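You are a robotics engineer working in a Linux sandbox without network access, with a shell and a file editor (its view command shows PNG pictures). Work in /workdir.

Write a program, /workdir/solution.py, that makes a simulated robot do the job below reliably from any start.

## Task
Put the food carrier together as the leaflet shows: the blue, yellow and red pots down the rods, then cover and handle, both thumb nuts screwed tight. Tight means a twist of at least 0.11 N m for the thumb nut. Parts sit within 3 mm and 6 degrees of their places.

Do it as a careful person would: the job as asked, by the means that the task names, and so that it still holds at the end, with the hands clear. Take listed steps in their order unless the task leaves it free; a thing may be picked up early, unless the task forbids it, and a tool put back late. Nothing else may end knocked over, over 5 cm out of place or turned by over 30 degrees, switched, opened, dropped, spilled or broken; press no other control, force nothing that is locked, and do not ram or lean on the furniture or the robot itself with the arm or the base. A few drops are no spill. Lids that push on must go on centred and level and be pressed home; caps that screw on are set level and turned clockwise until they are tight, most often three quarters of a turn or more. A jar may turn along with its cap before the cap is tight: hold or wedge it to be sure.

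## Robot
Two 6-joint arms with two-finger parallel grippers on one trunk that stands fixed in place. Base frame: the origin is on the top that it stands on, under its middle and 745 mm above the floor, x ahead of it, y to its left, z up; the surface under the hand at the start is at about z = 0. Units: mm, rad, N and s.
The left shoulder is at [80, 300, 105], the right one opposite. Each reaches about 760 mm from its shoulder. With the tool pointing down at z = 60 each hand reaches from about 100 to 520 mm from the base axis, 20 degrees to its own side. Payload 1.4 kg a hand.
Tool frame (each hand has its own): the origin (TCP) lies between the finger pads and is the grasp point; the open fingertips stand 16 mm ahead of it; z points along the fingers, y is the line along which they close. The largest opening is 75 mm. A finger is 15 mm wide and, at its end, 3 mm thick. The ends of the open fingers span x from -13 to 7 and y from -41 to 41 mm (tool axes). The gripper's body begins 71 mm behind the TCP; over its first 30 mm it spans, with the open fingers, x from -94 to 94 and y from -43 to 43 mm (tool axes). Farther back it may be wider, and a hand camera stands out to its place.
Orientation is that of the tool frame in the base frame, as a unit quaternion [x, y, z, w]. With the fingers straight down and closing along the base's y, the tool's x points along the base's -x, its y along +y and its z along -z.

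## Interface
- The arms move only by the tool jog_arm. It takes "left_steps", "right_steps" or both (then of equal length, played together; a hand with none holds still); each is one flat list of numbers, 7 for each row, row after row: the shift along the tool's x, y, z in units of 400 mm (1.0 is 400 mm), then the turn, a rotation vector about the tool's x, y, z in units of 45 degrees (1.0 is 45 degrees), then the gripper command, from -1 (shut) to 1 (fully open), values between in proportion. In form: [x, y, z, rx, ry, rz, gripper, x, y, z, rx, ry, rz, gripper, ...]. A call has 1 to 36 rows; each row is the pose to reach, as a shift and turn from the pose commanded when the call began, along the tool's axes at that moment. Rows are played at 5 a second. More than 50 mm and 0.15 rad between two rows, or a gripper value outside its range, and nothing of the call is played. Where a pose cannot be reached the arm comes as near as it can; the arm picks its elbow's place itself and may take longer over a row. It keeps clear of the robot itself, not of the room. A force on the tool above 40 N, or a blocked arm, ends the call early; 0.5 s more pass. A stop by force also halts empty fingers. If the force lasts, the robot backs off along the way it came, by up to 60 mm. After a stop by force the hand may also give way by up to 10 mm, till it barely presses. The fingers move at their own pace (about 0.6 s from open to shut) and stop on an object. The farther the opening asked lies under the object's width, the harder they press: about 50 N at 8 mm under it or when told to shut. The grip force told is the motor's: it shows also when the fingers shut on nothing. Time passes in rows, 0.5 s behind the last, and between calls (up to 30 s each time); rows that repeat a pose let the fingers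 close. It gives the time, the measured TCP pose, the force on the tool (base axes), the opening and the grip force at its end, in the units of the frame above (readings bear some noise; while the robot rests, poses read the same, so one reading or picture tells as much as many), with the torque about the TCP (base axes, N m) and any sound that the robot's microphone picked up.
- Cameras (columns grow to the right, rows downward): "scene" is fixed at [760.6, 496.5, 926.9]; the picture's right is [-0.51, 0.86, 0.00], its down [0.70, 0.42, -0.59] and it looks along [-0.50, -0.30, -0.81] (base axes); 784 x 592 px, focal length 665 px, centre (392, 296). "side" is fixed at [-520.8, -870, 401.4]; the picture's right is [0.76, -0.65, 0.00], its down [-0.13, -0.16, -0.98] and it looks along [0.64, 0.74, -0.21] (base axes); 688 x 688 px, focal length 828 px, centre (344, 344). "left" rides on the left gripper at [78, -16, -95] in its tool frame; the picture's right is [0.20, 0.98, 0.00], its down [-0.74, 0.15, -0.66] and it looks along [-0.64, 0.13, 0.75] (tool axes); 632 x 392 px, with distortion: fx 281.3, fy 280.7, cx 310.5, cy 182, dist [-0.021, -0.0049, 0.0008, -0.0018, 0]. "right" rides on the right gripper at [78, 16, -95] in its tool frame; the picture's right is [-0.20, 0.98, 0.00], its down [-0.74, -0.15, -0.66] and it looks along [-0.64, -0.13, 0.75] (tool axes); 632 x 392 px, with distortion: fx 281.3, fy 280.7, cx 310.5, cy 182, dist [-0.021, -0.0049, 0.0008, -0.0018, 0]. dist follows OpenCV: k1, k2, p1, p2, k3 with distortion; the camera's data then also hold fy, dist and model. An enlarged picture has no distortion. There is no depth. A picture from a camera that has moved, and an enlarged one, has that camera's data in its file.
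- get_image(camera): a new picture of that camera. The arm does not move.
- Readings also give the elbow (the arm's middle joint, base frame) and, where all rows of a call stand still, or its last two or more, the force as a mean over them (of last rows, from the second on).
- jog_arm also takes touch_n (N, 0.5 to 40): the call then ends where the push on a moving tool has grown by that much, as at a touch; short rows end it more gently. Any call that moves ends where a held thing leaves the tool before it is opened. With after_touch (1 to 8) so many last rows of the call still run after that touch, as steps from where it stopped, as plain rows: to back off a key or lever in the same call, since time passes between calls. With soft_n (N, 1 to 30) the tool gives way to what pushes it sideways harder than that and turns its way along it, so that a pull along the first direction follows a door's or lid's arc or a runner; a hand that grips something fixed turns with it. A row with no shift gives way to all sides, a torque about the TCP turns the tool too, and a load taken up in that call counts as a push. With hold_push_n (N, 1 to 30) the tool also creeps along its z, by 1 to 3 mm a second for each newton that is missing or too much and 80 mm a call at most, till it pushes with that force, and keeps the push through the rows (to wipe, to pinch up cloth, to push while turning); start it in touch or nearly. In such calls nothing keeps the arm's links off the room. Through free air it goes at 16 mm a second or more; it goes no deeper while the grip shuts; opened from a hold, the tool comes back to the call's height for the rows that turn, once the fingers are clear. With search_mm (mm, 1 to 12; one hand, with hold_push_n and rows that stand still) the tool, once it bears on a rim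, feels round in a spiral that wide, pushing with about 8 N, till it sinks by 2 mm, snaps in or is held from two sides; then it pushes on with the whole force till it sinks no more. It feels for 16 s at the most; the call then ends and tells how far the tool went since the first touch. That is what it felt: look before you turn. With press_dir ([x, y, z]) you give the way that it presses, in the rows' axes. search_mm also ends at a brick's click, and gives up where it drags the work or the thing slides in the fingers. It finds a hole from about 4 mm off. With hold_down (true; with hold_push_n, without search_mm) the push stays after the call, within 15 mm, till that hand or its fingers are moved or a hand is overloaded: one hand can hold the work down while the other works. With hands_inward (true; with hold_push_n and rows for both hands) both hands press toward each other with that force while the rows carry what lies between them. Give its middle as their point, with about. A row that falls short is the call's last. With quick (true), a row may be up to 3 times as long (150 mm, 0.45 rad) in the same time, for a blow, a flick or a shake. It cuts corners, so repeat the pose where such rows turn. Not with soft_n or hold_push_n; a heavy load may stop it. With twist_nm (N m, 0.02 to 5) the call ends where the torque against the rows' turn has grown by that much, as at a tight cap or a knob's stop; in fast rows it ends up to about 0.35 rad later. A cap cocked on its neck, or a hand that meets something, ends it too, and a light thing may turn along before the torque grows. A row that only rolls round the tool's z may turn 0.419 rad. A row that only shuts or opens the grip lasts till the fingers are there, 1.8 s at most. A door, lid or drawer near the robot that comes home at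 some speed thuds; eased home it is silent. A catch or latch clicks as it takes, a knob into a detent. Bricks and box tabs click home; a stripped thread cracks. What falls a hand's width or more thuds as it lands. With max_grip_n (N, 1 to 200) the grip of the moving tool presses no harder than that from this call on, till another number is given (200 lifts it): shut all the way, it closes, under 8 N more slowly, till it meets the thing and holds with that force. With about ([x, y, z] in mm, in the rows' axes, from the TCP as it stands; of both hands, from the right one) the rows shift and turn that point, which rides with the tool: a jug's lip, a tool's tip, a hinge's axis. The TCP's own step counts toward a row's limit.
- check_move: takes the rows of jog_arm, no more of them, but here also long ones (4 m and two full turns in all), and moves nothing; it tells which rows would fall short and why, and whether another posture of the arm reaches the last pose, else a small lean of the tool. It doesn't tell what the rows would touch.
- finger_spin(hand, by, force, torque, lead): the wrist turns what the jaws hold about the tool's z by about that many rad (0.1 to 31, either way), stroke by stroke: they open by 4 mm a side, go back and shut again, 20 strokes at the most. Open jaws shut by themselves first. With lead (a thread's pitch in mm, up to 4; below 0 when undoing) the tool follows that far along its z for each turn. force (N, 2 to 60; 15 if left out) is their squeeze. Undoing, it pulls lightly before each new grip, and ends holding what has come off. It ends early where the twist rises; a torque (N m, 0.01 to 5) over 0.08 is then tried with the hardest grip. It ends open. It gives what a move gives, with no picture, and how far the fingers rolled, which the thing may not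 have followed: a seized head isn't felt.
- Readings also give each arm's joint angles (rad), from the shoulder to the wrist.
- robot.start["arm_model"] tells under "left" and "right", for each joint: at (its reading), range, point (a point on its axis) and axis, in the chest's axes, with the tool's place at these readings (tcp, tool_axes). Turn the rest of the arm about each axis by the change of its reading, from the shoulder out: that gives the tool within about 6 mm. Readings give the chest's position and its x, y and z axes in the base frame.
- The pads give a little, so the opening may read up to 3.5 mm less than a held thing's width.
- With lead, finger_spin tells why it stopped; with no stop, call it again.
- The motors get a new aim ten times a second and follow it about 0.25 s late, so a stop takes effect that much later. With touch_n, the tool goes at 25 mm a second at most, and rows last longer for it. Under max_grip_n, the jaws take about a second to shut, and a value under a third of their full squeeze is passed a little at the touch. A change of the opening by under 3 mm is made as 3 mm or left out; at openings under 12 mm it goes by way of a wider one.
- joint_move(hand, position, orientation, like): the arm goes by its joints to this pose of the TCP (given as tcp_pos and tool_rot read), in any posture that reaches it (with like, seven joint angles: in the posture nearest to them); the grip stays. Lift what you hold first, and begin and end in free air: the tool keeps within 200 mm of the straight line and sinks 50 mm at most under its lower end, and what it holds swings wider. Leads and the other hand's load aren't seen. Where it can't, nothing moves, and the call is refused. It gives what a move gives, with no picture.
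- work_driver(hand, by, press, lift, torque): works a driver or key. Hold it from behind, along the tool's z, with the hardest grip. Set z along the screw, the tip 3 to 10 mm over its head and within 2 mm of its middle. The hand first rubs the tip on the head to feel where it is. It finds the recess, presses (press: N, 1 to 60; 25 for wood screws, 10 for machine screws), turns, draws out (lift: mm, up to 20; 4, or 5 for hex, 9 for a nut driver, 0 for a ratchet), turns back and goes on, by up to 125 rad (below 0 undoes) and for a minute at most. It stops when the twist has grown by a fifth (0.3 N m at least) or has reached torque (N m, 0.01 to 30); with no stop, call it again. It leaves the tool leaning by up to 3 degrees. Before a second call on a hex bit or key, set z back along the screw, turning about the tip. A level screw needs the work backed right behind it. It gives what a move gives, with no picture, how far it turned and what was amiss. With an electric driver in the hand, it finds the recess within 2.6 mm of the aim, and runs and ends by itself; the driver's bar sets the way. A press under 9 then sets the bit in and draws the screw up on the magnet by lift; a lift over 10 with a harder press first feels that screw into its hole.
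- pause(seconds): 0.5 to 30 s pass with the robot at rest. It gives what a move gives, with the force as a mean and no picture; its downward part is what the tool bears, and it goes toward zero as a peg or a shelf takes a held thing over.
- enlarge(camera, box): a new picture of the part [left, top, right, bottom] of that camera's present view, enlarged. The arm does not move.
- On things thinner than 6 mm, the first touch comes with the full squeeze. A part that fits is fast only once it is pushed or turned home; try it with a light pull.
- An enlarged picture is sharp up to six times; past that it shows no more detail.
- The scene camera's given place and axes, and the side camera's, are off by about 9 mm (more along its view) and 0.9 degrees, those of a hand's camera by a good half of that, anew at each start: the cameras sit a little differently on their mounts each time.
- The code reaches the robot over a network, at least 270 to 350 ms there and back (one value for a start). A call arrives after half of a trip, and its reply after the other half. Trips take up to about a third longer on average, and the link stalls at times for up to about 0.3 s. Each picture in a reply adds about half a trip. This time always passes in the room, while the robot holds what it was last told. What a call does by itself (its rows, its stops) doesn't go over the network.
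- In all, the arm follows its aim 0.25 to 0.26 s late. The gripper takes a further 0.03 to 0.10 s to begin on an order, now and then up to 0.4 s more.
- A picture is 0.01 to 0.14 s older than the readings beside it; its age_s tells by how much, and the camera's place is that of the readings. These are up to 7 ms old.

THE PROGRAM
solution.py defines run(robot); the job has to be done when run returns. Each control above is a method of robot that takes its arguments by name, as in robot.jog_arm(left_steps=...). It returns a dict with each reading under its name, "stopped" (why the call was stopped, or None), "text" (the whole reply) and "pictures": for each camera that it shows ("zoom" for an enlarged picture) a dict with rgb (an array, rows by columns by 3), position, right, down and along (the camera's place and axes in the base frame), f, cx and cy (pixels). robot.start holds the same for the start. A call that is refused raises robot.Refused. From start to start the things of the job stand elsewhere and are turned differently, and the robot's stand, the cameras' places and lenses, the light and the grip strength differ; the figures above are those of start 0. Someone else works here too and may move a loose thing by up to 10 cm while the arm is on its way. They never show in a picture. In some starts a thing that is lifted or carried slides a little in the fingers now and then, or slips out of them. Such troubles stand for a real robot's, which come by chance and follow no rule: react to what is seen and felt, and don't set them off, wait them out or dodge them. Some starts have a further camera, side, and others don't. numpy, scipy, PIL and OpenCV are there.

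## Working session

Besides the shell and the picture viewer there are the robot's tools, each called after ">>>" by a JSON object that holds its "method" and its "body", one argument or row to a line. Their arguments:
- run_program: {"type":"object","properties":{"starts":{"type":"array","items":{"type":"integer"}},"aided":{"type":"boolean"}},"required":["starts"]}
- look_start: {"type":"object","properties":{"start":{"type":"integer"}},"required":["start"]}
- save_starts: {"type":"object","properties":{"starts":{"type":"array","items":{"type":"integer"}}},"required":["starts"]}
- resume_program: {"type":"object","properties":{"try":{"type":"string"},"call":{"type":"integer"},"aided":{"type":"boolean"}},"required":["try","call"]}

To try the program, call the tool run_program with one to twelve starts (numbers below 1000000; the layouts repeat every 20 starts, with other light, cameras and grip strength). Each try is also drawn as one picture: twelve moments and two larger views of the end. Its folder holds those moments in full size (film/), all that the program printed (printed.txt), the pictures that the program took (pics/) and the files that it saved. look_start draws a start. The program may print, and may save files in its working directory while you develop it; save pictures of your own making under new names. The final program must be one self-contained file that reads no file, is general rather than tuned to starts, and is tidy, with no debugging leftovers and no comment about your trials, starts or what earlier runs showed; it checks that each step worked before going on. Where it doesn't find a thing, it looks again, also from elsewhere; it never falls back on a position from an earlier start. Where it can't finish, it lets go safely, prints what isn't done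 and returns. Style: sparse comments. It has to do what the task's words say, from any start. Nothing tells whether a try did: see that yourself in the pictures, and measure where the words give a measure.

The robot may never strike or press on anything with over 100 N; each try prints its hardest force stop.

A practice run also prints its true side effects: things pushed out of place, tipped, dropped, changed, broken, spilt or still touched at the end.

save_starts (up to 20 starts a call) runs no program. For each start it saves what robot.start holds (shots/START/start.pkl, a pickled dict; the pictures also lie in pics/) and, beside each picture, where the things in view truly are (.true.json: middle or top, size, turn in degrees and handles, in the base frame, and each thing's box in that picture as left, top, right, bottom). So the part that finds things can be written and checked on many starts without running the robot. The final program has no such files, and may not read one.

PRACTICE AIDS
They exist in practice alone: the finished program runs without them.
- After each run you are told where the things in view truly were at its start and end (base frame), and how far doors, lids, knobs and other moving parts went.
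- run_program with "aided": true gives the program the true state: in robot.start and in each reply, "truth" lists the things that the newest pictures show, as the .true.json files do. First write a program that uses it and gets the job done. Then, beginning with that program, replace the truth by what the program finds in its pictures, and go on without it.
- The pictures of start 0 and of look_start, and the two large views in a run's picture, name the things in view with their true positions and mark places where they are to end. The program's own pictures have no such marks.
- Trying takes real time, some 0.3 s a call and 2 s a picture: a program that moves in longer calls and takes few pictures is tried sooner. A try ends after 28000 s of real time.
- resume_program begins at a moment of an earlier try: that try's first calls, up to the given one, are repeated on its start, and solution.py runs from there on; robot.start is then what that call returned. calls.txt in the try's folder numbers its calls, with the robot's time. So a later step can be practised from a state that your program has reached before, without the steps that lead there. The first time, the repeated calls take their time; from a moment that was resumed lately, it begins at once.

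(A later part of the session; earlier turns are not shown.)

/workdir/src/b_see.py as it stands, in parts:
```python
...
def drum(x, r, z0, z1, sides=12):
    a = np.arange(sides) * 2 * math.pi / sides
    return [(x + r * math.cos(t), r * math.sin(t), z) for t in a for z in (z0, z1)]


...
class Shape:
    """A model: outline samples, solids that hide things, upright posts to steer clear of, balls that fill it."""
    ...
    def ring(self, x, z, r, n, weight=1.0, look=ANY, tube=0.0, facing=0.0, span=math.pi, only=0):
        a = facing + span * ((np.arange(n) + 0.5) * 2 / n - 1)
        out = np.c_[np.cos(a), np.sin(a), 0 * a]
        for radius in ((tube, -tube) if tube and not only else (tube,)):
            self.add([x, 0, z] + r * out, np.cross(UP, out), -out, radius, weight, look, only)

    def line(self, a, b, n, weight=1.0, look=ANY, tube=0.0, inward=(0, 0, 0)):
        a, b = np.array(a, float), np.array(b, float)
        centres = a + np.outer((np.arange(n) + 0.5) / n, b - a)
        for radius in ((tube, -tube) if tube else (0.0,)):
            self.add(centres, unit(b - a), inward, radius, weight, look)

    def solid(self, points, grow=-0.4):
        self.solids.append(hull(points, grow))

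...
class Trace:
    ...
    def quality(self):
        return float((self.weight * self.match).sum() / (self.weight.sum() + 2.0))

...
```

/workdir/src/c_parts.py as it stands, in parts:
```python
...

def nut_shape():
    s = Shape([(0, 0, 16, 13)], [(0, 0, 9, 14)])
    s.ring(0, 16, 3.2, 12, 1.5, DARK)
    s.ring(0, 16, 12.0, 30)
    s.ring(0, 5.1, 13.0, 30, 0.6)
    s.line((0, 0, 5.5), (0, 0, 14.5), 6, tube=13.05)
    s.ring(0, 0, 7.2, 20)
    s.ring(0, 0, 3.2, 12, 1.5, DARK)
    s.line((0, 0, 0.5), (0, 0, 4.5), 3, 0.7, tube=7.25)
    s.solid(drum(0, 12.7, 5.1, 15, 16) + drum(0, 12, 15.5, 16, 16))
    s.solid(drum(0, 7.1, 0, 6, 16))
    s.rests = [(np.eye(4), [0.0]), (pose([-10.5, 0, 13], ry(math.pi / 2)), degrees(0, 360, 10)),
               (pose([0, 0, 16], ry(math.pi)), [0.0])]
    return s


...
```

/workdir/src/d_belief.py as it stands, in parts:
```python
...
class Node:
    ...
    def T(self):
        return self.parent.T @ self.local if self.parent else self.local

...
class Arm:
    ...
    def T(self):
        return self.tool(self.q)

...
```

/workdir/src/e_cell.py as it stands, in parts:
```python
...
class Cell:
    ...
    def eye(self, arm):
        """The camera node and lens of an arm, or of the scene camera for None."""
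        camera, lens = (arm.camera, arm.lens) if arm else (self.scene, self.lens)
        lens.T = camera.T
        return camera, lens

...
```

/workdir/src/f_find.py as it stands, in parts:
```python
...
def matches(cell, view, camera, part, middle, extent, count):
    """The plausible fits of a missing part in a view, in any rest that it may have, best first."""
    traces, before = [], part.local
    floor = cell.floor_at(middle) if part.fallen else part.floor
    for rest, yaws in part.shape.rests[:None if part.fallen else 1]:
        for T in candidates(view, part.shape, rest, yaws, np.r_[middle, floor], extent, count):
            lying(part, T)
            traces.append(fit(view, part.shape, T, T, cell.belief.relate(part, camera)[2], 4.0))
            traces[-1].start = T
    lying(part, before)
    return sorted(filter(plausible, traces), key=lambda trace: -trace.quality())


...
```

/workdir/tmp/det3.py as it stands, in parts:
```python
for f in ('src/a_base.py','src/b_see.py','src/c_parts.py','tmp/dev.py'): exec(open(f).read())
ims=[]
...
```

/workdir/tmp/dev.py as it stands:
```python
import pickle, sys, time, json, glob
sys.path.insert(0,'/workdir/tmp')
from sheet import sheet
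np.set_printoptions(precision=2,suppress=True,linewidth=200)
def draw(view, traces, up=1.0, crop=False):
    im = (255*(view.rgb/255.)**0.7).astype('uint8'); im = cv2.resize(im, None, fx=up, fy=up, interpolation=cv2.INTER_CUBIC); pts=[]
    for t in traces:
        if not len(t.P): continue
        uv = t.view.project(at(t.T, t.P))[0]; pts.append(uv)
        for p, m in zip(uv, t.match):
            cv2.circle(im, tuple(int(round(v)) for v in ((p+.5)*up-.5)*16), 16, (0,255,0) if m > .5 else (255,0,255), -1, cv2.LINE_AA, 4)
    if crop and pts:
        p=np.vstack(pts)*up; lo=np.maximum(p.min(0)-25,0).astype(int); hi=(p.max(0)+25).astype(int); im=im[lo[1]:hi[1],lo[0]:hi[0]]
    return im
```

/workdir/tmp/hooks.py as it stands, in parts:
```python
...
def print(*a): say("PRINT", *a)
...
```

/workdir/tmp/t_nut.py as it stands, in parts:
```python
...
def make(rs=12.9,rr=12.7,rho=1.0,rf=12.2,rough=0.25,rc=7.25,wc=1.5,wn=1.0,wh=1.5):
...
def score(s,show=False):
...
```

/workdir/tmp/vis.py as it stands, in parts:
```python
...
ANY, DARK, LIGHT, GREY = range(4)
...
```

```bash
cd /workdir && cat src/g_hold.py src/h_mount.py
```

```text
# ------------------------------------------------------- taking and placing

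# For each kind of part: finger opening to take it, width when held, height of the mouths of its holes.
OPENING = {POT: 26.0, COVER: 46.0, HANDLE: 36.0, NUT: 42.0}
WIDTH = {POT: 4.3, COVER: 22.8, HANDLE: 16.6, NUT: 24.3}
MOUTH = {POT: 27.3, COVER: 6.1, HANDLE: 0.0, NUT: 0.0}
HOVER = ROD_TOP + 18
RODS = -1


def holding(point, R, depth, aside=0.0):
    """The tool pose with axes R whose pads meet at a point that lies depth ahead of the TCP."""
    return pose(np.array(point) - R @ [aside, 0, depth], R)


def nut_grasp(heading, pitch):
    return holding([0, 0, 11], tool_axes(heading, pitch), 16 - (9 - 8 * math.sin(pitch)) / math.cos(pitch))


def grasps(shape, rest):
    """Tool poses in the frame of a part that lies in one of its rests, each with how much it is liked."""
    if shape is POT:
        return [(holding(rz(spot) @ [59, 0, 31], tool_axes(spot + turn_by, pitch), 8),
                 -0.25 * abs(math.cos(spot)) - 0.3 * abs(pitch - 0.4))
                for spot in degrees(50, 131, 10) for turn_by in (math.pi / 2, -math.pi / 2) for pitch in degrees(10, 46, 5)]
    if shape is COVER:
        return [(holding([0, 0, 23], tool_axes(heading, pitch), 7), -0.3 * pitch)
                for heading in degrees(0, 180, 10) for pitch in degrees(10, 41, 5)]
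    if shape is HANDLE and rest == 0:
        return [(holding([0, 0, 45.2], tool_axes(0, pitch, lean), 3), -0.3 * math.hypot(pitch - 0.2, lean))
                for pitch in degrees(-10, 41, 5) for lean in degrees(-40, 41, 5)]
    if shape is HANDLE:
        return [(holding([0, 0, 45.2], tool_axes(0, pitch, lean), 11), -0.3 * abs(pitch - 0.2))
                for pitch in degrees(0, 31, 5) for lean in np.r_[degrees(65, 91, 5), -degrees(65, 91, 5)]]
    if rest == 0:
        return [(nut_grasp(0, pitch), -0.2 * pitch) for pitch in degrees(15, 46, 5)]
    if rest == 1:
        return [(holding([0, 0, 10.5], tool_axes(0, pitch), 11), -0.05 * abs(pitch - 0.8)) for pitch in degrees(-135, 136, 5)]
    return [(holding([0, 0, 10.5], tool_axes(0, math.pi + pitch), 12.5, 0.8 + 5 * math.sin(pitch)), 0.0)
            for pitch in degrees(-35, 46, 5)]


def spins(shape):
    """The turns about its axis that leave a shape the same."""
    return degrees(0, 360, 15 if shape is NUT else 180)


def backed(T, distance):
    return T @ pose([0, 0, -distance])


def on_rods(cell, part, z, spin):
    return cell.frame.T @ pose([part.end * PITCH, 0, z], rz(spin))


def rating(arm, poses, room):
    """How comfortably an arm passes through some tool poses."""
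    postures = []
    for T in poses:
        postures.append(arm.solve(T))
        if slack(postures[-1]) < 0.07 or postures[-1][2] > 2.35:
            return -math.inf
    clear, stretch = min(map(room, postures)), 1.1 - min(q[2] for q in postures)
    return min(*map(slack, postures), 0.3) + 0.04 * min(clear - 10, 0) - 0.2 * max(stretch, 0) if clear > 1 else -math.inf


class Planner:
    """Grasps and ways for one part. A goal is RODS, or the number of a rest in which to put it on a free spot."""

    def __init__(self, cell, part):
        self.cell, self.part = cell, part
        self.rooms, self.rated = {}, {}

    def room(self, arm, opening):
        if (arm, opening) not in self.rooms:
            self.rooms[arm, opening] = self.cell.gauge(arm, opening, but=[self.part], beside=[])
        return self.rooms[arm, opening]

    def spots(self):
        """A few free spots, as near as may be to where both hands reach."""
        posts, trays, radius = self.cell.posts([self.part]), self.cell.trays, self.part.shape.size / 2.4
        grid = [np.array([x, y, 0.0]) for x in range(200, 421, 20) for y in range(-300, 501, 20)]
        spots = []
        for p in sorted(grid, key=lambda p: norm(p - [260, 0, 0])):
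            if (post_distance(np.r_[p, 0][None], posts) > radius + 55 and all(norm(p - spot) > 90 for spot in spots)
                    and all(abs(rim_distance(tray, p)) > min(radius + 35, 90) for tray in trays)):
                spots.append(p + self.cell.floor_at(p) * UP)
        return spots[:4]

    def all_ways(self, goal):
        """Each way as poses of the part from above to its place, with how much it is liked."""
        cell, part = self.cell, self.part
        if goal == RODS:
            return [([on_rods(cell, part, z, spin) for z in np.linspace(HOVER, part.seat, 4)], 0.0) for spin in spins(part.shape)]
        rest, middle = part.shape.rests[goal][0], part.shape.balls[:, :3].mean(0)
        leans = (0, 0.2, -0.2) if part.shape is NUT and part.fallen else (0,)
        return [([pose(spot + z * UP, rz(yaw)) @ turned(rest, [0, lean, 0], at(rest, middle)) for z in (50, 0)],
                 -0.5 * abs(lean) - 0.03 * k)
                for k, spot in enumerate(self.spots) for yaw in degrees(0, 360, 15) for lean in leans]

    def ways(self, arm, G, goal):
        """The ways to a goal that an arm can go with a grasp, with their ratings, best first."""
        key = arm, goal, G.tobytes()
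        if key not in self.rated:
            room = self.room(arm, WIDTH[self.part.shape] + 11)
            if goal not in self.rated:
                self.rated[goal] = self.all_ways(goal)
            rated = [(liking + rating(arm, [T @ G for T in way], room), way) for way, liking in self.rated[goal]]
            self.rated[key] = sorted((option for option in rated if option[0] > -math.inf), key=lambda option: -option[0])
        return self.rated[key]

    def step(self, T, arms, goals):
        """The first goal that the part can be taken to from T, with the best arm, spin and grasp; None if there is none."""
        shape, rest = self.part.shape, rest_of(self.part.shape, T)
        picks = []
        for arm, spin, (G, liking) in itertools.product(arms, spins(shape), grasps(shape, rest)):
            tool = T @ pose(R=rz(spin)) @ G
            if tool[2, 2] < -0.5 and (shape is not NUT or abs(tool[2, 1]) < 0.15 + 0.5 * (rest != 1)):
                score = liking + rating(arm, (shifted(tool, 60 * UP), backed(tool, 60), tool), self.room(arm, OPENING[shape]))
                if score > -math.inf:
                    picks.append((score, arm, spin, G))
        picks.sort(key=lambda pick: -pick[0])
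        for goal in goals:
            best = (-math.inf, None)
            for score, arm, spin, G in picks:
                if score + 0.3 > best[0] and self.ways(arm, G, goal):
                    best = max(best, (score + self.ways(arm, G, goal)[0][0], (goal, arm, spin, G)), key=lambda option: option[0])
            if best[1]:
                return best[1]
        return None


def holds(arm, part):
    return abs(arm.opening - WIDTH[part.shape]) < 2.8


def check_hold(cell, arm):
    """Measures how the part lies in the hand; False if it cannot be seen there."""
    return any(cell.look(arm, [arm.load], slop, margin) for slop, margin in ((SLID, 8), (9 * SLID, 25)))


def take(cell, arm, part, spin, G):
    """Grasps and lifts a part."""
    part.local = planned = part.T @ pose(R=rz(spin))
    cell.travel(arm, arm.solve(backed(planned @ G, 60)), OPENING[part.shape])
    for distance in (25, 0, None):
        if not cell.look(arm, [part], NUDGED) and distance is not None or gap(part.T, planned)[0] > 15:
            raise Trouble("it is no longer where it was")
        if distance is not None:
            arm.glide(backed(part.T @ G, distance), 12.0)
    arm.settle(part.T @ G, 1.6)
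    arm.set_grip(0.0)
    if not holds(arm, part):
        raise Trouble("the fingers did not close on it")
    part.attach(arm)
    part.loosen(both(arm.T) @ np.diag(np.square([0.5, 2, 0.5, 0.02, 0.02, 0.02])) @ both(arm.T).T if part.shape is NUT else SLID)
    arm.load = part
    arm.glide(shifted(arm.T, 30 * UP), 10.0)
    if not holds(arm, part) or not check_hold(cell, arm):
        raise Trouble("it did not come up with the hand")


def release(arm, parent, rise):
    part, arm.load = arm.load, None
    part.attach(parent)
    part.loosen(SLID)
    arm.glide(shifted(arm.T, rise * UP), 15.0, grip=WIDTH[part.shape] + 11)


def set_down(cell, arm, goals):
    """Puts the held part on a free spot, if possible so that it can be taken further from there."""
    part = arm.load
    planner, G = Planner(cell, part), inv(part.local)
    options = [(goal, way) for goal in goals for _, way in planner.ways(arm, G, goal)[:12]]
    if not options:
        raise Trouble(f"there is nowhere to put the {part.name}")

    def landing(goal, way):
        rest = part.shape.rests[goal][0]
        heading = way[1] @ inv(rest)
        return pose([*heading[:2, 3], cell.floor_at(heading[:3, 3])], rz(yaw_of(heading))) @ rest

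    goal, way = next((o for o in options if planner.step(landing(*o), cell.arms.values(), range(RODS, o[0]))), options[0])
    cell.travel(arm, arm.solve(way[0] @ G))
    check_hold(cell, arm)
    arm.glide(shifted(way[1], 10 * UP) @ inv(part.local), 10.0)
    arm.glide(shifted(way[1], -2.5 * UP) @ inv(part.local), 3.0, free=False)
    release(arm, None, 50)
    part.floor = cell.floor_at(part.T[:3, 3])
    lying(part, landing(goal, way), 6.0)


def fetch(cell, part):
    """Picks a part up so that it can go on the rods; one that lies badly for that is first set down another way."""
    for _ in range(5):
        if not part.known:
            survey(cell, [part])
        goals = range(RODS, len(part.shape.rests))
        step = Planner(cell, part).step(part.T, cell.arms.values(), goals)
        arm = step[1] if step else min(cell.arms.values(), key=lambda a: abs(a.seat[1, 3] - part.T[1, 3]))
        cell.park(cell.other(arm))
        inspect(cell, arm, part)
        step = Planner(cell, part).step(part.T, [arm], goals)
        if not step:
            continue
        take(cell, arm, part, *step[2:])
        if step[0] == RODS:
            return
        set_down(cell, arm, goals[1:])
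    raise Trouble("there is no way to hold it")


# ------------------------------------------------------------- down the rods

def misfit(cell, part):
    """How far the worst of a part's holes is off its rod, and the heights of the holes over the rods' tips."""
    holes = [[x, 0, MOUTH[part.shape]] for x in ((0,) if part.end else (PITCH, -PITCH))]
    x, y, z = at(inv(cell.frame.T) @ part.T, holes).T
    return np.hypot(np.abs(x) - PITCH, y).max(), z - ROD_TOP


def post_watcher(cell, arm, part, postures):
    """Brings the other hand's camera to where it sees the rods' tips past the working arm; returns that arm or None."""
    watcher = cell.other(arm)
    points = at(cell.frame.T, [p for k in ((part.end,) if part.end else (1, -1)) for p in
                               drum(k * PITCH, 5, ROD_TOP - 6, ROD_TOP + 1, 4) + drum(k * PITCH, 14, ROD_TOP + 9, ROD_TOP + 18, 6)])
    tool = arm.tool(postures[-1])
    blocks = cell.screens([part], []) + arm.blocks(postures[-1], arm.opening) + part.shape.blocks(tool @ part.local)
    ray = unit(points.mean(0) - (tool @ arm.camera.local)[:3, 3])
    q = cell.vantage(watcher, points, 240, 0.6, blocks, postures, lambda C: -abs(ray @ C[:3, 2]))
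    if q is None:
        return None
    cell.travel(watcher, q)
    return watcher


def watch(cell, eyes, part):
    """Measures a part and the carrier with several cameras; returns whether the part was seen."""
    rods = at(cell.frame.T, brick((-95, 95), (-25, 25), (ROD_TOP - 45, ROD_TOP + 10)))
    points = np.vstack([rods, cell.outline([part], 8), cell.outline(cell.stack[3:][-1:] or [part], 4)])
    part_seen = carrier_seen = False
    for eye in eyes:
        view = cell.picture(eye, points)
        held = eye is not None and part.parent is eye
        part_seen |= held and bool(cell.sight(view, eye, part, SLID))
        carrier_seen |= cell.sight_carrier(view, eye)
        part_seen |= not held and bool(cell.sight(view, eye, part))
    if not carrier_seen:
        find_carrier(cell)
        raise Trouble("the carrier was not where it had been")
    return part_seen


def thread(cell, arm, part):
    """Lowers the held part down the rods onto its seat and lets go; returns the cameras that watched."""
    ways = Planner(cell, part).ways(arm, inv(part.local), RODS) if check_hold(cell, arm) else []
    if not ways:
        part.fallen = True
        set_down(cell, arm, range(len(part.shape.rests)))
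        raise Trouble("it cannot go on as it is held")
    spin, level = yaw_of(inv(cell.frame.T) @ ways[0][1][0]), ROD_TOP - MOUTH[part.shape]

    def place(z, aside=(0, 0, 0)):
        return shifted(on_rods(cell, part, z, spin), aside) @ inv(part.local)

    def measure():
        if not watch(cell, eyes, part):
            raise Trouble("it is out of sight")
        return misfit(cell, part)

    cell.travel(arm, arm.solve(place(HOVER)))
    watcher = post_watcher(cell, arm, part, [arm.solve(place(z)) for z in (part.seat, HOVER, level + 5)])
    eyes = [arm, None] + ([watcher] if watcher else [])
    measure()
    for attempt in range(8):
        aside = rz(2.1 * attempt) @ [1.5 * (attempt > 1), 0, 0]
        for height in (14, 8, 4.5, 3.5, 3.5, 3.5, 3.5, 3.5):
            arm.glide(place(level + height, aside), 6.0)
            off, over = measure()
            if over.max() < 6 and (off < (0.55 if part.end else 0.8) or attempt > 1):
                break
        arm.glide(place(level - 5, aside), 3.0, free=False)
        cell.frame.loosen(TOUCHED)
        part.loosen(spread(0.3, 0.3, 0.005, 0.005))
        off, over = measure()
        if off < 1.8 and over.max() < -2.2:
            break
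    else:
        arm.glide(place(HOVER), 10.0)
        raise Trouble("it does not go over the rods")
    if level - part.seat > 20:
        arm.glide(place(part.seat + 8), 10.0, free=False)
    arm.glide(place(part.seat - 2), 3.0, free=False)
    cell.frame.loosen(4 * TOUCHED)
    release(arm, cell.frame, HOVER - part.seat)
    return eyes


def settled(cell, eyes, part):
    """Checks that a part that has left the hand sits in its place, and from then on takes it to be there."""
    spin = 0.0 if part.end else round(yaw_of(inv(cell.frame.T) @ part.T) / math.pi) * math.pi
    seat = pose([part.end * PITCH, 0, part.seat], rz(spin))
    part.restart(cell.frame, seat, spread(1.0, 3, 0.04, 0 if part.end else 0.02))
    part.known = watch(cell, eyes, part)
    if part.known and misfit(cell, part)[0] < 2.5 and abs(part.local[2, 3] - part.seat) < 2.5 and tilt_of(part.local) < 0.05 + 4 * part.blur:
        part.restart(cell.frame, seat, spread(0.15, 0.4, 0.003, 0) if part.end else SEATED)
        return True
    part.attach(None)
    part.known, part.fallen = False, True
    return False


def recover(cell):
    """After a mishap: notes what has left the hands, and draws the empty ones away."""
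    reply = cell.robot.pause(seconds=1.0)
    for arm in cell.arms.values():
        arm.hear(reply)
        if arm.load and not holds(arm, arm.load):
            part, arm.load = arm.load, None
            part.attach(None)
            part.known, part.fallen = False, True
        if not arm.load and (arm.T[2, 3] < 110 or arm.grip == 0):
            arm.set_grip(min(arm.opening + 14, FULL_OPENING))
            for clear in (shifted(arm.T, 50 * UP), backed(arm.T, 40)):
                with contextlib.suppress(Trouble):
                    arm.glide(clear, 15.0)
                    break


def mount(cell, part):
    """Puts a part on the rods, starting over after each mishap."""
    for _ in range(9):
        try:
            if not part.known and part.T[2, 3] > part.seat - 10 and misfit(cell, part)[0] < 8 and settled(cell, [None], part):
                return
            if not isinstance(part.parent, Arm):
                fetch(cell, part)
            if settled(cell, thread(cell, part.parent, part), part):
                return
            raise Trouble("it has not come to rest in its place")
        except Trouble as trouble:
            print(f"{part.name}: {trouble}")
            recover(cell)
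    raise Trouble(f"the {part.name} is not in its place")
```

```bash
cd /workdir && cat src/i_screw.py src/j_run.py tmp/hooks.py tmp/off.py; nproc; free -g
```

```text
# ------------------------------------------------------------ the thumb nuts

GAPE = 35.0


def swing(cell, arm, nut, pitch):
    """The widest clockwise run of headings over which the open fingers can go round a nut."""
    room, centre = cell.gauge(arm, GAPE, but=[nut], beside=[]), at(cell.frame.T, [nut.end * PITCH, 0, 141])
    headings = math.atan2(*(centre - arm.seat[:3, 3])[1::-1]) + degrees(90, -91, -5)
    tools = [pose(centre) @ nut_grasp(heading, pitch) for heading in headings]
    runs, count = ndimage.label([rating(arm, [T, shifted(T, 7 * UP), backed(T, 30)], room) > -math.inf for T in tools])
    return max([headings[runs == k + 1] for k in range(count)] + [[]], key=len)


class Screwer:
    """The hand that is best placed for a nut, at work on it."""

    def __init__(self, cell, nut):
        self.cell, self.nut = cell, nut
        options = [(arm, pitch, swing(cell, arm, nut, pitch)) for arm in cell.arms.values() for pitch in degrees(15, 51, 5)]
        self.arm, self.pitch, self.swing = max(options, key=lambda option: min(len(option[2]), 26) - 8 * option[1])
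        if len(self.swing) < 3:
            raise Trouble(f"there is no room to turn the {nut.name}")
        self.heading, self.gripping, self.grips = self.swing[0], False, 0

    def centre(self):
        return at(self.cell.frame.T, [self.nut.end * PITCH, 0, self.nut.local[2, 3]])

    def tool(self, heading, rise=0.0):
        return pose(self.centre() + rise * UP) @ nut_grasp(heading, self.pitch)

    def arc(self, heading, rise, step, grip):
        arm = self.arm
        headings = np.linspace(self.heading, heading, 2 + int(abs(heading - self.heading) / 0.08))[1:]
        postures = [arm.solve(self.tool(h, rise)) for h in headings]
        if min(map(slack, postures)) < 0:
            raise Trouble("the nut is out of reach")
        arm.play(arm.pace([arm.q] + postures, step), not self.gripping, grip)
        self.heading = heading + wrap(math.atan2(-arm.T[0, 1], arm.T[1, 1]) - heading)

    def look(self, eye):
        cell = self.cell
        cell.frame.loosen(TOUCHED)
        view = cell.picture(eye, cell.outline([self.nut, cell.handle], 8))
        return cell.sight_carrier(view, eye) | bool(cell.sight(view, eye, self.nut))

    def sight(self):
        if not self.look(self.arm) and not self.look(None):
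            self.leave()
            find_carrier(self.cell)
            raise Trouble("the carrier was not where it had been")

    def height(self):
        """How far the nut stands above the handle's foot."""
        return self.nut.local[2, 3] - self.cell.handle.seat - 4

    def come(self):
        """Brings the open fingers round the nut."""
        self.cell.park(self.cell.other(self.arm))
        self.cell.travel(self.arm, self.arm.solve(backed(self.tool(self.heading), 28)), GAPE)
        self.look(None)
        self.sight()
        self.arm.glide(backed(self.tool(self.heading), 8), 8.0)

    def leave(self):
        self.gripping = False
        self.arm.glide(backed(self.arm.T, 28), 10.0, grip=GAPE)

    def twist(self):
        """The torque against clockwise turning, about the nut's axis."""
        reply, hand = self.arm.reply, self.arm.hand
        lever = (self.arm.T[:3, 3] - self.centre()) / 1000
        return reply[hand + "_torque"][2] + np.cross(lever, reply[hand + "_wrist_force"])[2]

    def turn(self, angle, step):
        """Turns the nut clockwise by up to an angle, with a new grip if the swing is used up."""
        if self.gripping and self.heading - self.swing[-1] < min(angle, 0.25):
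            self.gripping = False
            self.arc(self.swing[0], 0.0, 40.0, GAPE)
        grip = None if self.gripping else 0.0
        if not self.gripping:
            self.grips += 1
            if self.grips % 4 == 0:
                self.look(None)
            self.sight()
            self.arm.settle(self.tool(self.heading), 1.8, 2)
        before, self.gripping = self.heading, True
        self.arc(max(self.swing[-1], self.heading - angle), -1.2, step, grip)
        if not holds(self.arm, self.nut):
            raise Trouble(f"the fingers missed the {self.nut.name}")
        self.nut.local = shifted(self.nut.local, (self.heading - before) / (2 * math.pi) * UP)
        self.nut.loosen(spread(0, 0.05 * abs(self.heading - before), 0, 0))
        return before - self.heading

    def run_down(self):
        """Turns the nut down to about one turn above the handle."""
        for _ in range(90):
            left = (self.height() - 1.1) * 2 * math.pi
            if left < 0.4:
                return
            self.turn(left, 34.0)
            if self.twist() > 0.22 and self.height() < 2:
                return
        raise Trouble(f"the {self.nut.name} does not go down")

    def tighten(self, twist):
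        """Turns in ever smaller steps till the twist is ample or the whole carrier turns along.
        twist is what is expected at first; returns how far the nut went."""
        frame, went = self.cell.frame, 0.0
        while went < 15:
            angle, before, yaw = float(np.clip(2.4 * (0.24 - twist), 0.06, 0.45)), twist, yaw_of(frame.T)
            angle = self.turn(angle, 10.0)
            twist, along = self.twist(), 0.0
            if twist > 0.12:
                self.look(self.arm)
                along = wrap(yaw - yaw_of(frame.T))
            if min(twist, before) > 0.24 and went > 0 or twist > 0.19 and along > max(0.025, 0.5 * angle):
                return went
            went += max(angle - along, 0.02)
        raise Trouble(f"the {self.nut.name} does not get tight")


def screw(cell, nut, job):
    """Does a job on a nut, starting over after each mishap."""
    for _ in range(5):
        try:
            screwer = Screwer(cell, nut)
            screwer.come()
            result = job(screwer)
            screwer.leave()
            return result
        except Trouble as trouble:
            print(f"{nut.name}: {trouble}")
            recover(cell)
    raise Trouble(f"the {nut.name} is not tight")


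def screw_down(cell):
    """Both nuts go down before either is tightened, or the cover would be levered up on the other side."""
    first, second = cell.nuts
    screw(cell, first, Screwer.run_down)
    screw(cell, second, lambda screwer: (screwer.run_down(), screwer.tighten(0.1)))
    screw(cell, first, lambda screwer: screwer.tighten(0.1))
    for nut in (second, first, second):
        if screw(cell, nut, lambda screwer: screwer.tighten(0.22)) < 0.6:
            break


# ------------------------------------------------------------------ the job

def stack_up(cell):
    take_stock(cell)
    inspect(cell, min(cell.arms.values(), key=lambda arm: abs(arm.seat[1, 3] - cell.frame.T[1, 3])), cell.frame)
    for part in (*cell.pots, cell.cover, cell.handle):
        mount(cell, part)
        cell.stack.append(part)
    for nut in cell.nuts:
        mount(cell, nut)


def clear_away(cell):
    """Puts down whatever is still held and takes both hands away."""
    for arm in cell.arms.values():
        with contextlib.suppress(Trouble):
            if arm.load:
                set_down(cell, arm, range(len(arm.load.shape.rests)))
        with contextlib.suppress(Trouble):
            cell.park(arm)


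def run(robot):
    cell = Cell(robot)
    try:
        stack_up(cell)
        screw_down(cell)
        print("The food carrier is put together and both thumb nuts are tight.")
    except Trouble as trouble:
        loose = [p.name for p in cell.parts if cell.frame not in (p, p.parent)]
        print(f"Not done: {trouble}. Not on the rods: {', '.join(loose) or 'nothing'}. The nuts may not be tight.")
    clear_away(cell)


# ======== dev hooks
import pickle, time, traceback, builtins
np.set_printoptions(precision=2, suppress=True, linewidth=200)
STATE = {}
def say(*a):
    with open("log.txt", "a") as f: builtins.print("%5.0f" % STATE.get("t", 0), "c%d" % STATE.get("calls", 0), *a, file=f)
def print(*a): say("PRINT", *a)
def desc(T): return "(%.1f %.1f %.1f yaw %.1f tilt %.1f)" % (*T[:3, 3], math.degrees(yaw_of(T)), math.degrees(tilt_of(T)))
def overlay(trace, tag):
    v = trace.view; im = (255*(v.rgb/255.)**0.75).astype("uint8").copy()
    if len(trace.P):
        for p, m in zip(v.project(at(trace.T, trace.P))[0], trace.match):
            cv2.circle(im, tuple(int(x) for x in np.clip(p, -999, 2000)*16), 18, (0,255,0) if m > .5 else (255,0,255), -1, cv2.LINE_AA, 4)
    n = STATE["n"] = STATE.get("n", -1) + 1
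    cv2.putText(im, f"{n} {tag}", (4, 16), 0, 0.55, (255, 255, 0), 1); cv2.imwrite(f"o{n:03d}.jpg", im[:, :, ::-1], [1, 80]); return n
def truth(part):
    key = {POT: part.name.replace(" pot", " enamel pot"), COVER: "enamel cover", HANDLE: "carrying handle", NUT: "thumb nut", FRAME: "carrier frame"}[part.shape]
    mid = at(part.T, [0, 0, {POT: 21.5, COVER: 14.5, HANDLE: 27, NUT: 8, FRAME: 76.5}[part.shape]])
    c = [t for t in STATE.get("truth", []) if key in t["name"]]
    if not c: return ""
    t = min(c, key=lambda t: norm(mid - t["centre"])); return "TRUE %s yaw %s tilt %s err %s" % (t["centre"], t["yaw"], t.get("tilt"), (mid - t["centre"]).round(1))
def wrap_fn(owner, name, before=None, after=None):
    f = getattr(owner, name) if owner else globals()[name]
    def g(*a, **k):
        b = before(*a, **k) if before else None; t = time.process_time()
        r = f(*a, **k); STATE["cpu"] = time.process_time() - t
        if after: after(r, b, *a, **k)
        return r
    setattr(owner, name, g) if owner else globals().__setitem__(name, g)
def _set(k, v): STATE[k] = v
wrap_fn(None, "lock", after=lambda r, b, *a: _set("last", r))
def _sight(r, b, self, view, arm, part, slop=None):
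    t = STATE["last"]
    if r is None and t is not None and t.share > 0.25: say("  miss", part.name, arm.hand if arm else "scene", "#%d q %.2f s %.1f share %.2f" % (overlay(t, "MISS " + part.name), t.quality(), t.surprise, t.share))
wrap_fn(Cell, "sight", lambda *a: _set("last", None), _sight)
def _update(r, before, self, node, camera, trace):
    name = getattr(node, "name", "fingers"); who = camera.parent.hand if camera.parent else "scene"
    say("  see", name, who, "#%d q %.2f s %.1f sh %.2f" % (overlay(trace, name + " " + who), trace.quality(), trace.surprise, trace.share), "d", drift(trace.T, before)[:3].round(1), "%.1f" % math.degrees(gap(trace.T, before)[1]), desc(node.T))
wrap_fn(Belief, "update", lambda self, node, *a: node.T, _update)
wrap_fn(Node, "loosen", lambda self, cov: say("  LOOSEN", getattr(self, "name", "")) if cov[0, 0] > 8 else None)
def _hear(r, b, self, reply):
    if reply["stopped"] or "reach" in reply["text"]: say("!!", reply["stopped"], "| gap", self.opening, "F", reply[self.hand + "_wrist_force"], desc(self.T), "load", self.load and desc(self.load.T))
wrap_fn(Arm, "hear", after=_hear)
def _matches(r, b, cell, view, camera, part, middle, extent, count):
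    say("  matches", part.name, np.round(middle), extent, [("%.2f" % t.quality(), rest_of(t.shape, t.T), tuple(int(x) for x in t.T[:2, 3])) for t in r[:5]], "%.1fs" % STATE["cpu"])
wrap_fn(None, "matches", after=_matches)
wrap_fn(None, "survey", lambda cell, wanted: say("SURVEY", [p.name for p in wanted]), lambda r, b, cell, wanted: [say("found", p.name, desc(p.T), "%.2f" % p.tint, truth(p)) for p in wanted])
wrap_fn(None, "find_trays", after=lambda r, b, cell: say("TRAYS", [desc(T) for T in cell.trays], [(t["centre"], t["yaw"]) for t in STATE.get("truth", []) if t["name"] in ("cover tray", "pot tray")], [(p.name, "%.2f" % p.tint, truth(p)[-22:]) for p in cell.pots]))
wrap_fn(None, "find_carrier", lambda cell: say("FIND CARRIER"), lambda r, b, cell: say("carrier", desc(cell.frame.T), truth(cell.frame)))
wrap_fn(None, "misfit", after=lambda r, b, *a: say("misfit %.2f" % r[0], r[1]))
def _step(r, b, self, T, arms, goals):
    say("STEP", self.part.name, desc(T), list(goals), *((r[0], r[1].hand, "pitch %.0f" % math.degrees(math.atan2(-r[3][2, 0], -r[3][2, 2]))) if r else ("none",)), "%.1fs" % STATE["cpu"])
wrap_fn(Planner, "step", after=_step)
wrap_fn(None, "take", lambda cell, arm, part, *a: say("TAKE", part.name, arm.hand, desc(part.T), truth(part)), lambda r, b, cell, arm, part, spin, G: say("held", arm.opening, drift(inv(part.local), G)[:3].round(1), np.degrees(drift(inv(part.local), G)[3:]).round(1)))
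wrap_fn(None, "release", lambda arm, parent, rise: say("RELEASE", arm.load.name, desc(inv(parent.T) @ arm.load.T if parent else arm.load.T)))
wrap_fn(None, "post_watcher", after=lambda r, b, *a: say("watcher", r and desc(r.camera.T)))
wrap_fn(None, "settled", after=lambda r, b, cell, eyes, part: say("SETTLED", part.name, r, "frame", desc(cell.frame.T), truth(part)))
wrap_fn(None, "mount", after=lambda r, b, cell, part: checkpoint(cell, part.name.split()[0]))
wrap_fn(Screwer, "__init__", after=lambda r, b, self, *a: say("SCREWER", self.nut.name, self.arm.hand, round(math.degrees(self.pitch)), np.degrees(self.swing[[0, -1]]).round()))
def _turn(r, b, self, angle, step):
    say("turn", self.arm.hand, "%.0f of %.0f" % (math.degrees(r), math.degrees(angle)), "twist %.3f" % self.twist(), "height %.2f" % self.height(), "F", np.array(self.arm.reply[self.arm.hand + "_wrist_force"]), self.arm.opening, "frame %.1f %.1f %.1f" % (*self.cell.frame.T[:2, 3], math.degrees(yaw_of(self.cell.frame.T))))
wrap_fn(Screwer, "turn", after=_turn)
wrap_fn(Screwer, "tighten", after=lambda r, b, self, t: say("TIGHT", self.nut.name, "went %.2f" % r, "twist %.3f" % self.twist(), "frame", desc(self.cell.frame.T)))

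class Counting:
    def __init__(self, robot): self._r = robot; self.start = robot.start; self.Refused = robot.Refused; STATE.setdefault("calls", 0)
    def __getattr__(self, name):
        f = getattr(self._r, name)
        def call(**k):
            STATE["calls"] += 1; r = f(**k); STATE["t"] = r.get("time_s", STATE.get("t", 0))
            if r.get("truth"):
                new = {t["name"] for t in r["truth"]}; STATE["truth"] = r["truth"] + [t for t in STATE.get("truth", []) if t["name"] not in new]
            extra = [l for l in r.get("text", "").split("\n") if "sound" in l or "heard" in l]
            if extra: say("SOUND", extra)
            return r
        return call
SHAPES = dict(POT=POT, COVER=COVER, HANDLE=HANDLE, FRAME=FRAME, NUT=NUT)
class Pk(pickle.Pickler):
    def persistent_id(self, o):
        if isinstance(o, Counting): return "robot"
        if isinstance(o, Shape): return next((k for k, v in SHAPES.items() if v is o), None)
        if isinstance(o, type) and o.__name__ in ("Cell", "Arm", "Belief", "Node", "Part", "Lens", "Screwer"): return "class " + o.__name__
def checkpoint(cell, tag):
    for a in cell.arms.values():
        if hasattr(a, "reply"): a.reply = {x: y for x, y in a.reply.items() if x != "pictures"}
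    with open(f"cp_{tag}.pkl", "wb") as f: Pk(f).dump((cell, STATE["calls"]))
    say("CHECKPOINT", tag)
def restore(robot, path):
    class Up(pickle.Unpickler):
        def persistent_load(self, k): return robot if k == "robot" else globals()[k[6:]] if k.startswith("class ") else SHAPES[k]
    cell, STATE["calls"] = Up(open(path, "rb")).load()
    r = robot.start
    for a in cell.arms.values():
        g = gap(a.pose_in(r), forward(a.hand, a.reading)); say("restore", a.hand, g)
        if g[0] > 6 or g[1] > 0.04: a.hear(r); a.command = a.pose_in(r)
    return cell
wrap_fn(None, "recover", lambda cell: say("TROUBLE at", " < ".join(f.name for f in traceback.extract_tb(__import__("sys").exc_info()[2])[::-1] if f.name != "g")), lambda r, b, cell: checkpoint(cell, "rec%d" % STATE["calls"]))
_run = run
def run(robot):
    try: _run(Counting(robot))
    except Exception: say("CRASH", traceback.format_exc())
import glob
exec("".join(open(f).read() for f in sorted(glob.glob('/workdir/src/*.py')))); exec(open('/workdir/tmp/dev.py').read())
class Fake:
    Refused=ValueError
    def __init__(s,n): s.start=pickle.load(open(f'/workdir/shots/{n}/start.pkl','rb'))
def truths(n):
    out={}
    for cam in ('scene','side','left','right'):
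        try: tr=json.load(open(f'/workdir/shots/{n}/pics/000_{cam}.true.json'))
        except FileNotFoundError: continue
        for t in (tr if isinstance(tr,list) else tr['things']): out[t['name'],tuple(t['centre'])]=t
    return list(out.values())
def fake_cell(n, stacked=5):
    cell=Cell(Fake(n)); tr=truths(n)
    def get(name,z,k=0):
        t=[t for t in tr if t['name']==name][k]; return pose([*t['centre'][:2],z],rz(math.radians(t['yaw'])))
    cell.frame.local=get('carrier frame',0); cell.frame.known=True
    for k,(p,nm) in enumerate(zip([*cell.pots,cell.cover,cell.handle],['blue enamel pot','yellow enamel pot','red enamel pot','enamel cover','carrying handle'])):
        if k<3: p.seat=6+40*k
        p.known=True
        if k<stacked: p.restart(cell.frame,pose([0,0,p.seat]),SEATED); cell.stack.append(p)
        else: p.local=get(nm,5)
    for k,p in enumerate(cell.nuts): p.local=pose(get('thumb nut',5,k)[:3,3]); p.known=True
    cell.trays_seen=[inv(cell.scene.T)@get(nm,0)@pose(R=rz(math.pi/2)) for nm in ('cover tray','pot tray')]
    cell.far_edge=495
    return cell
def loadview(path):
    pic=json.load(open(path.replace('.png','.json'))); pic['rgb']=cv2.imread(path)[:,:,::-1].copy(); return View(pic)
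2
               total        used        free      shared  buff/cache   available
Mem:               3           0           3           0           0           3
Swap:              0           0           0
```

```bash
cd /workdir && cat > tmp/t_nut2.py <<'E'
exec(open('/workdir/tmp/t_nut.py').read().split("if __name__")[0])
for k in (dict(rr=13,rs=13.1,rough=.3,rc=7.5,wc=2.5,wh=2.5,wn=.6),dict(rr=13,rs=13.1,rough=.3,rc=7.5,wc=2.5,wh=2.5,wn=1.0),dict(rr=12.9,rs=13.05,rough=.25,rc=7.5,wc=2.0,wh=2.5,wn=.6)): print(k,score(make(**k)),flush=True)
E
time python3 tmp/t_nut2.py
```

```text
{'rr': 13, 'rs': 13.1, 'rough': 0.3, 'rc': 7.5, 'wc': 2.5, 'wh': 2.5, 'wn': 0.6} upright q 0.81 min 0.78 margin 0.33 min 0.17 depth% -0.2 | inverted q 0.79 min 0.76 margin 0.09 min 0.05 depth% -0.6
{'rr': 13, 'rs': 13.1, 'rough': 0.3, 'rc': 7.5, 'wc': 2.5, 'wh': 2.5, 'wn': 1.0} upright q 0.81 min 0.79 margin 0.36 min 0.24 depth% -0.3 | inverted q 0.79 min 0.76 margin 0.09 min 0.05 depth% -0.6
{'rr': 12.9, 'rs': 13.05, 'rough': 0.25, 'rc': 7.5, 'wc': 2.0, 'wh': 2.5, 'wn': 0.6} upright q 0.81 min 0.77 margin 0.35 min 0.21 depth% -0.8 | inverted q 0.77 min 0.74 margin 0.10 min 0.06 depth% -1.0
real	0m5.908s
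user	0m5.702s
sys	0m0.219s
```

```bash
cd /workdir && python3 - <<'E'
import re
s=open('src/c_parts.py').read()
a=s.index('def nut_shape'); b=s.index('    s.rests = [(np.eye(4), [0.0])')
s=s[:a]+'''def nut_shape():
    s = Shape([(0, 0, 16, 13)], [(0, 0, 9, 14)], 0.3)
    s.ring(0, 16, 3.2, 12, 2.5, DARK)
    for z, inward in ((16, -1), (5, 1)):
        s.ring(0, z + inward, 12.0, 30, tube=1.0)
        s.ring(0, z, 12.2, 24, only=NEAR)
    s.line((0, 0, 6), (0, 0, 15), 6, tube=13.1)
    for z in (0, 5):
        s.ring(0, z, 7.5, 20, 2.5, only=NEAR)
    s.ring(0, 0, 4.1, 12)
    s.line((0, 0, 0.5), (0, 0, 4.5), 3, tube=7.5)
    s.solid(drum(0, 13.1, 6, 15, 24) + drum(0, 12.2, 5, 16, 24), -0.2)
    s.solid(drum(0, 7.5, 0, 6, 16), -0.25)
'''+s[b:]
open('src/c_parts.py','w').write(s)
s=open('src/f_find.py').read()
s=s.replace('''    return sorted(filter(plausible, traces), key=lambda trace: -trace.quality())
''','''    # An upturned nut shows nearly all the edges of an upright one, but not the other way round.
    return sorted(filter(plausible, traces), key=lambda trace: -trace.quality() - 0.07 * (trace.T[2, 2] < -0.7))
''')
open('src/f_find.py','w').write(s)
E
cat tmp/exp.py; ./build.sh tmp/hooks.py tmp/exp.py
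```

```text
def screw_down(cell): pass
```

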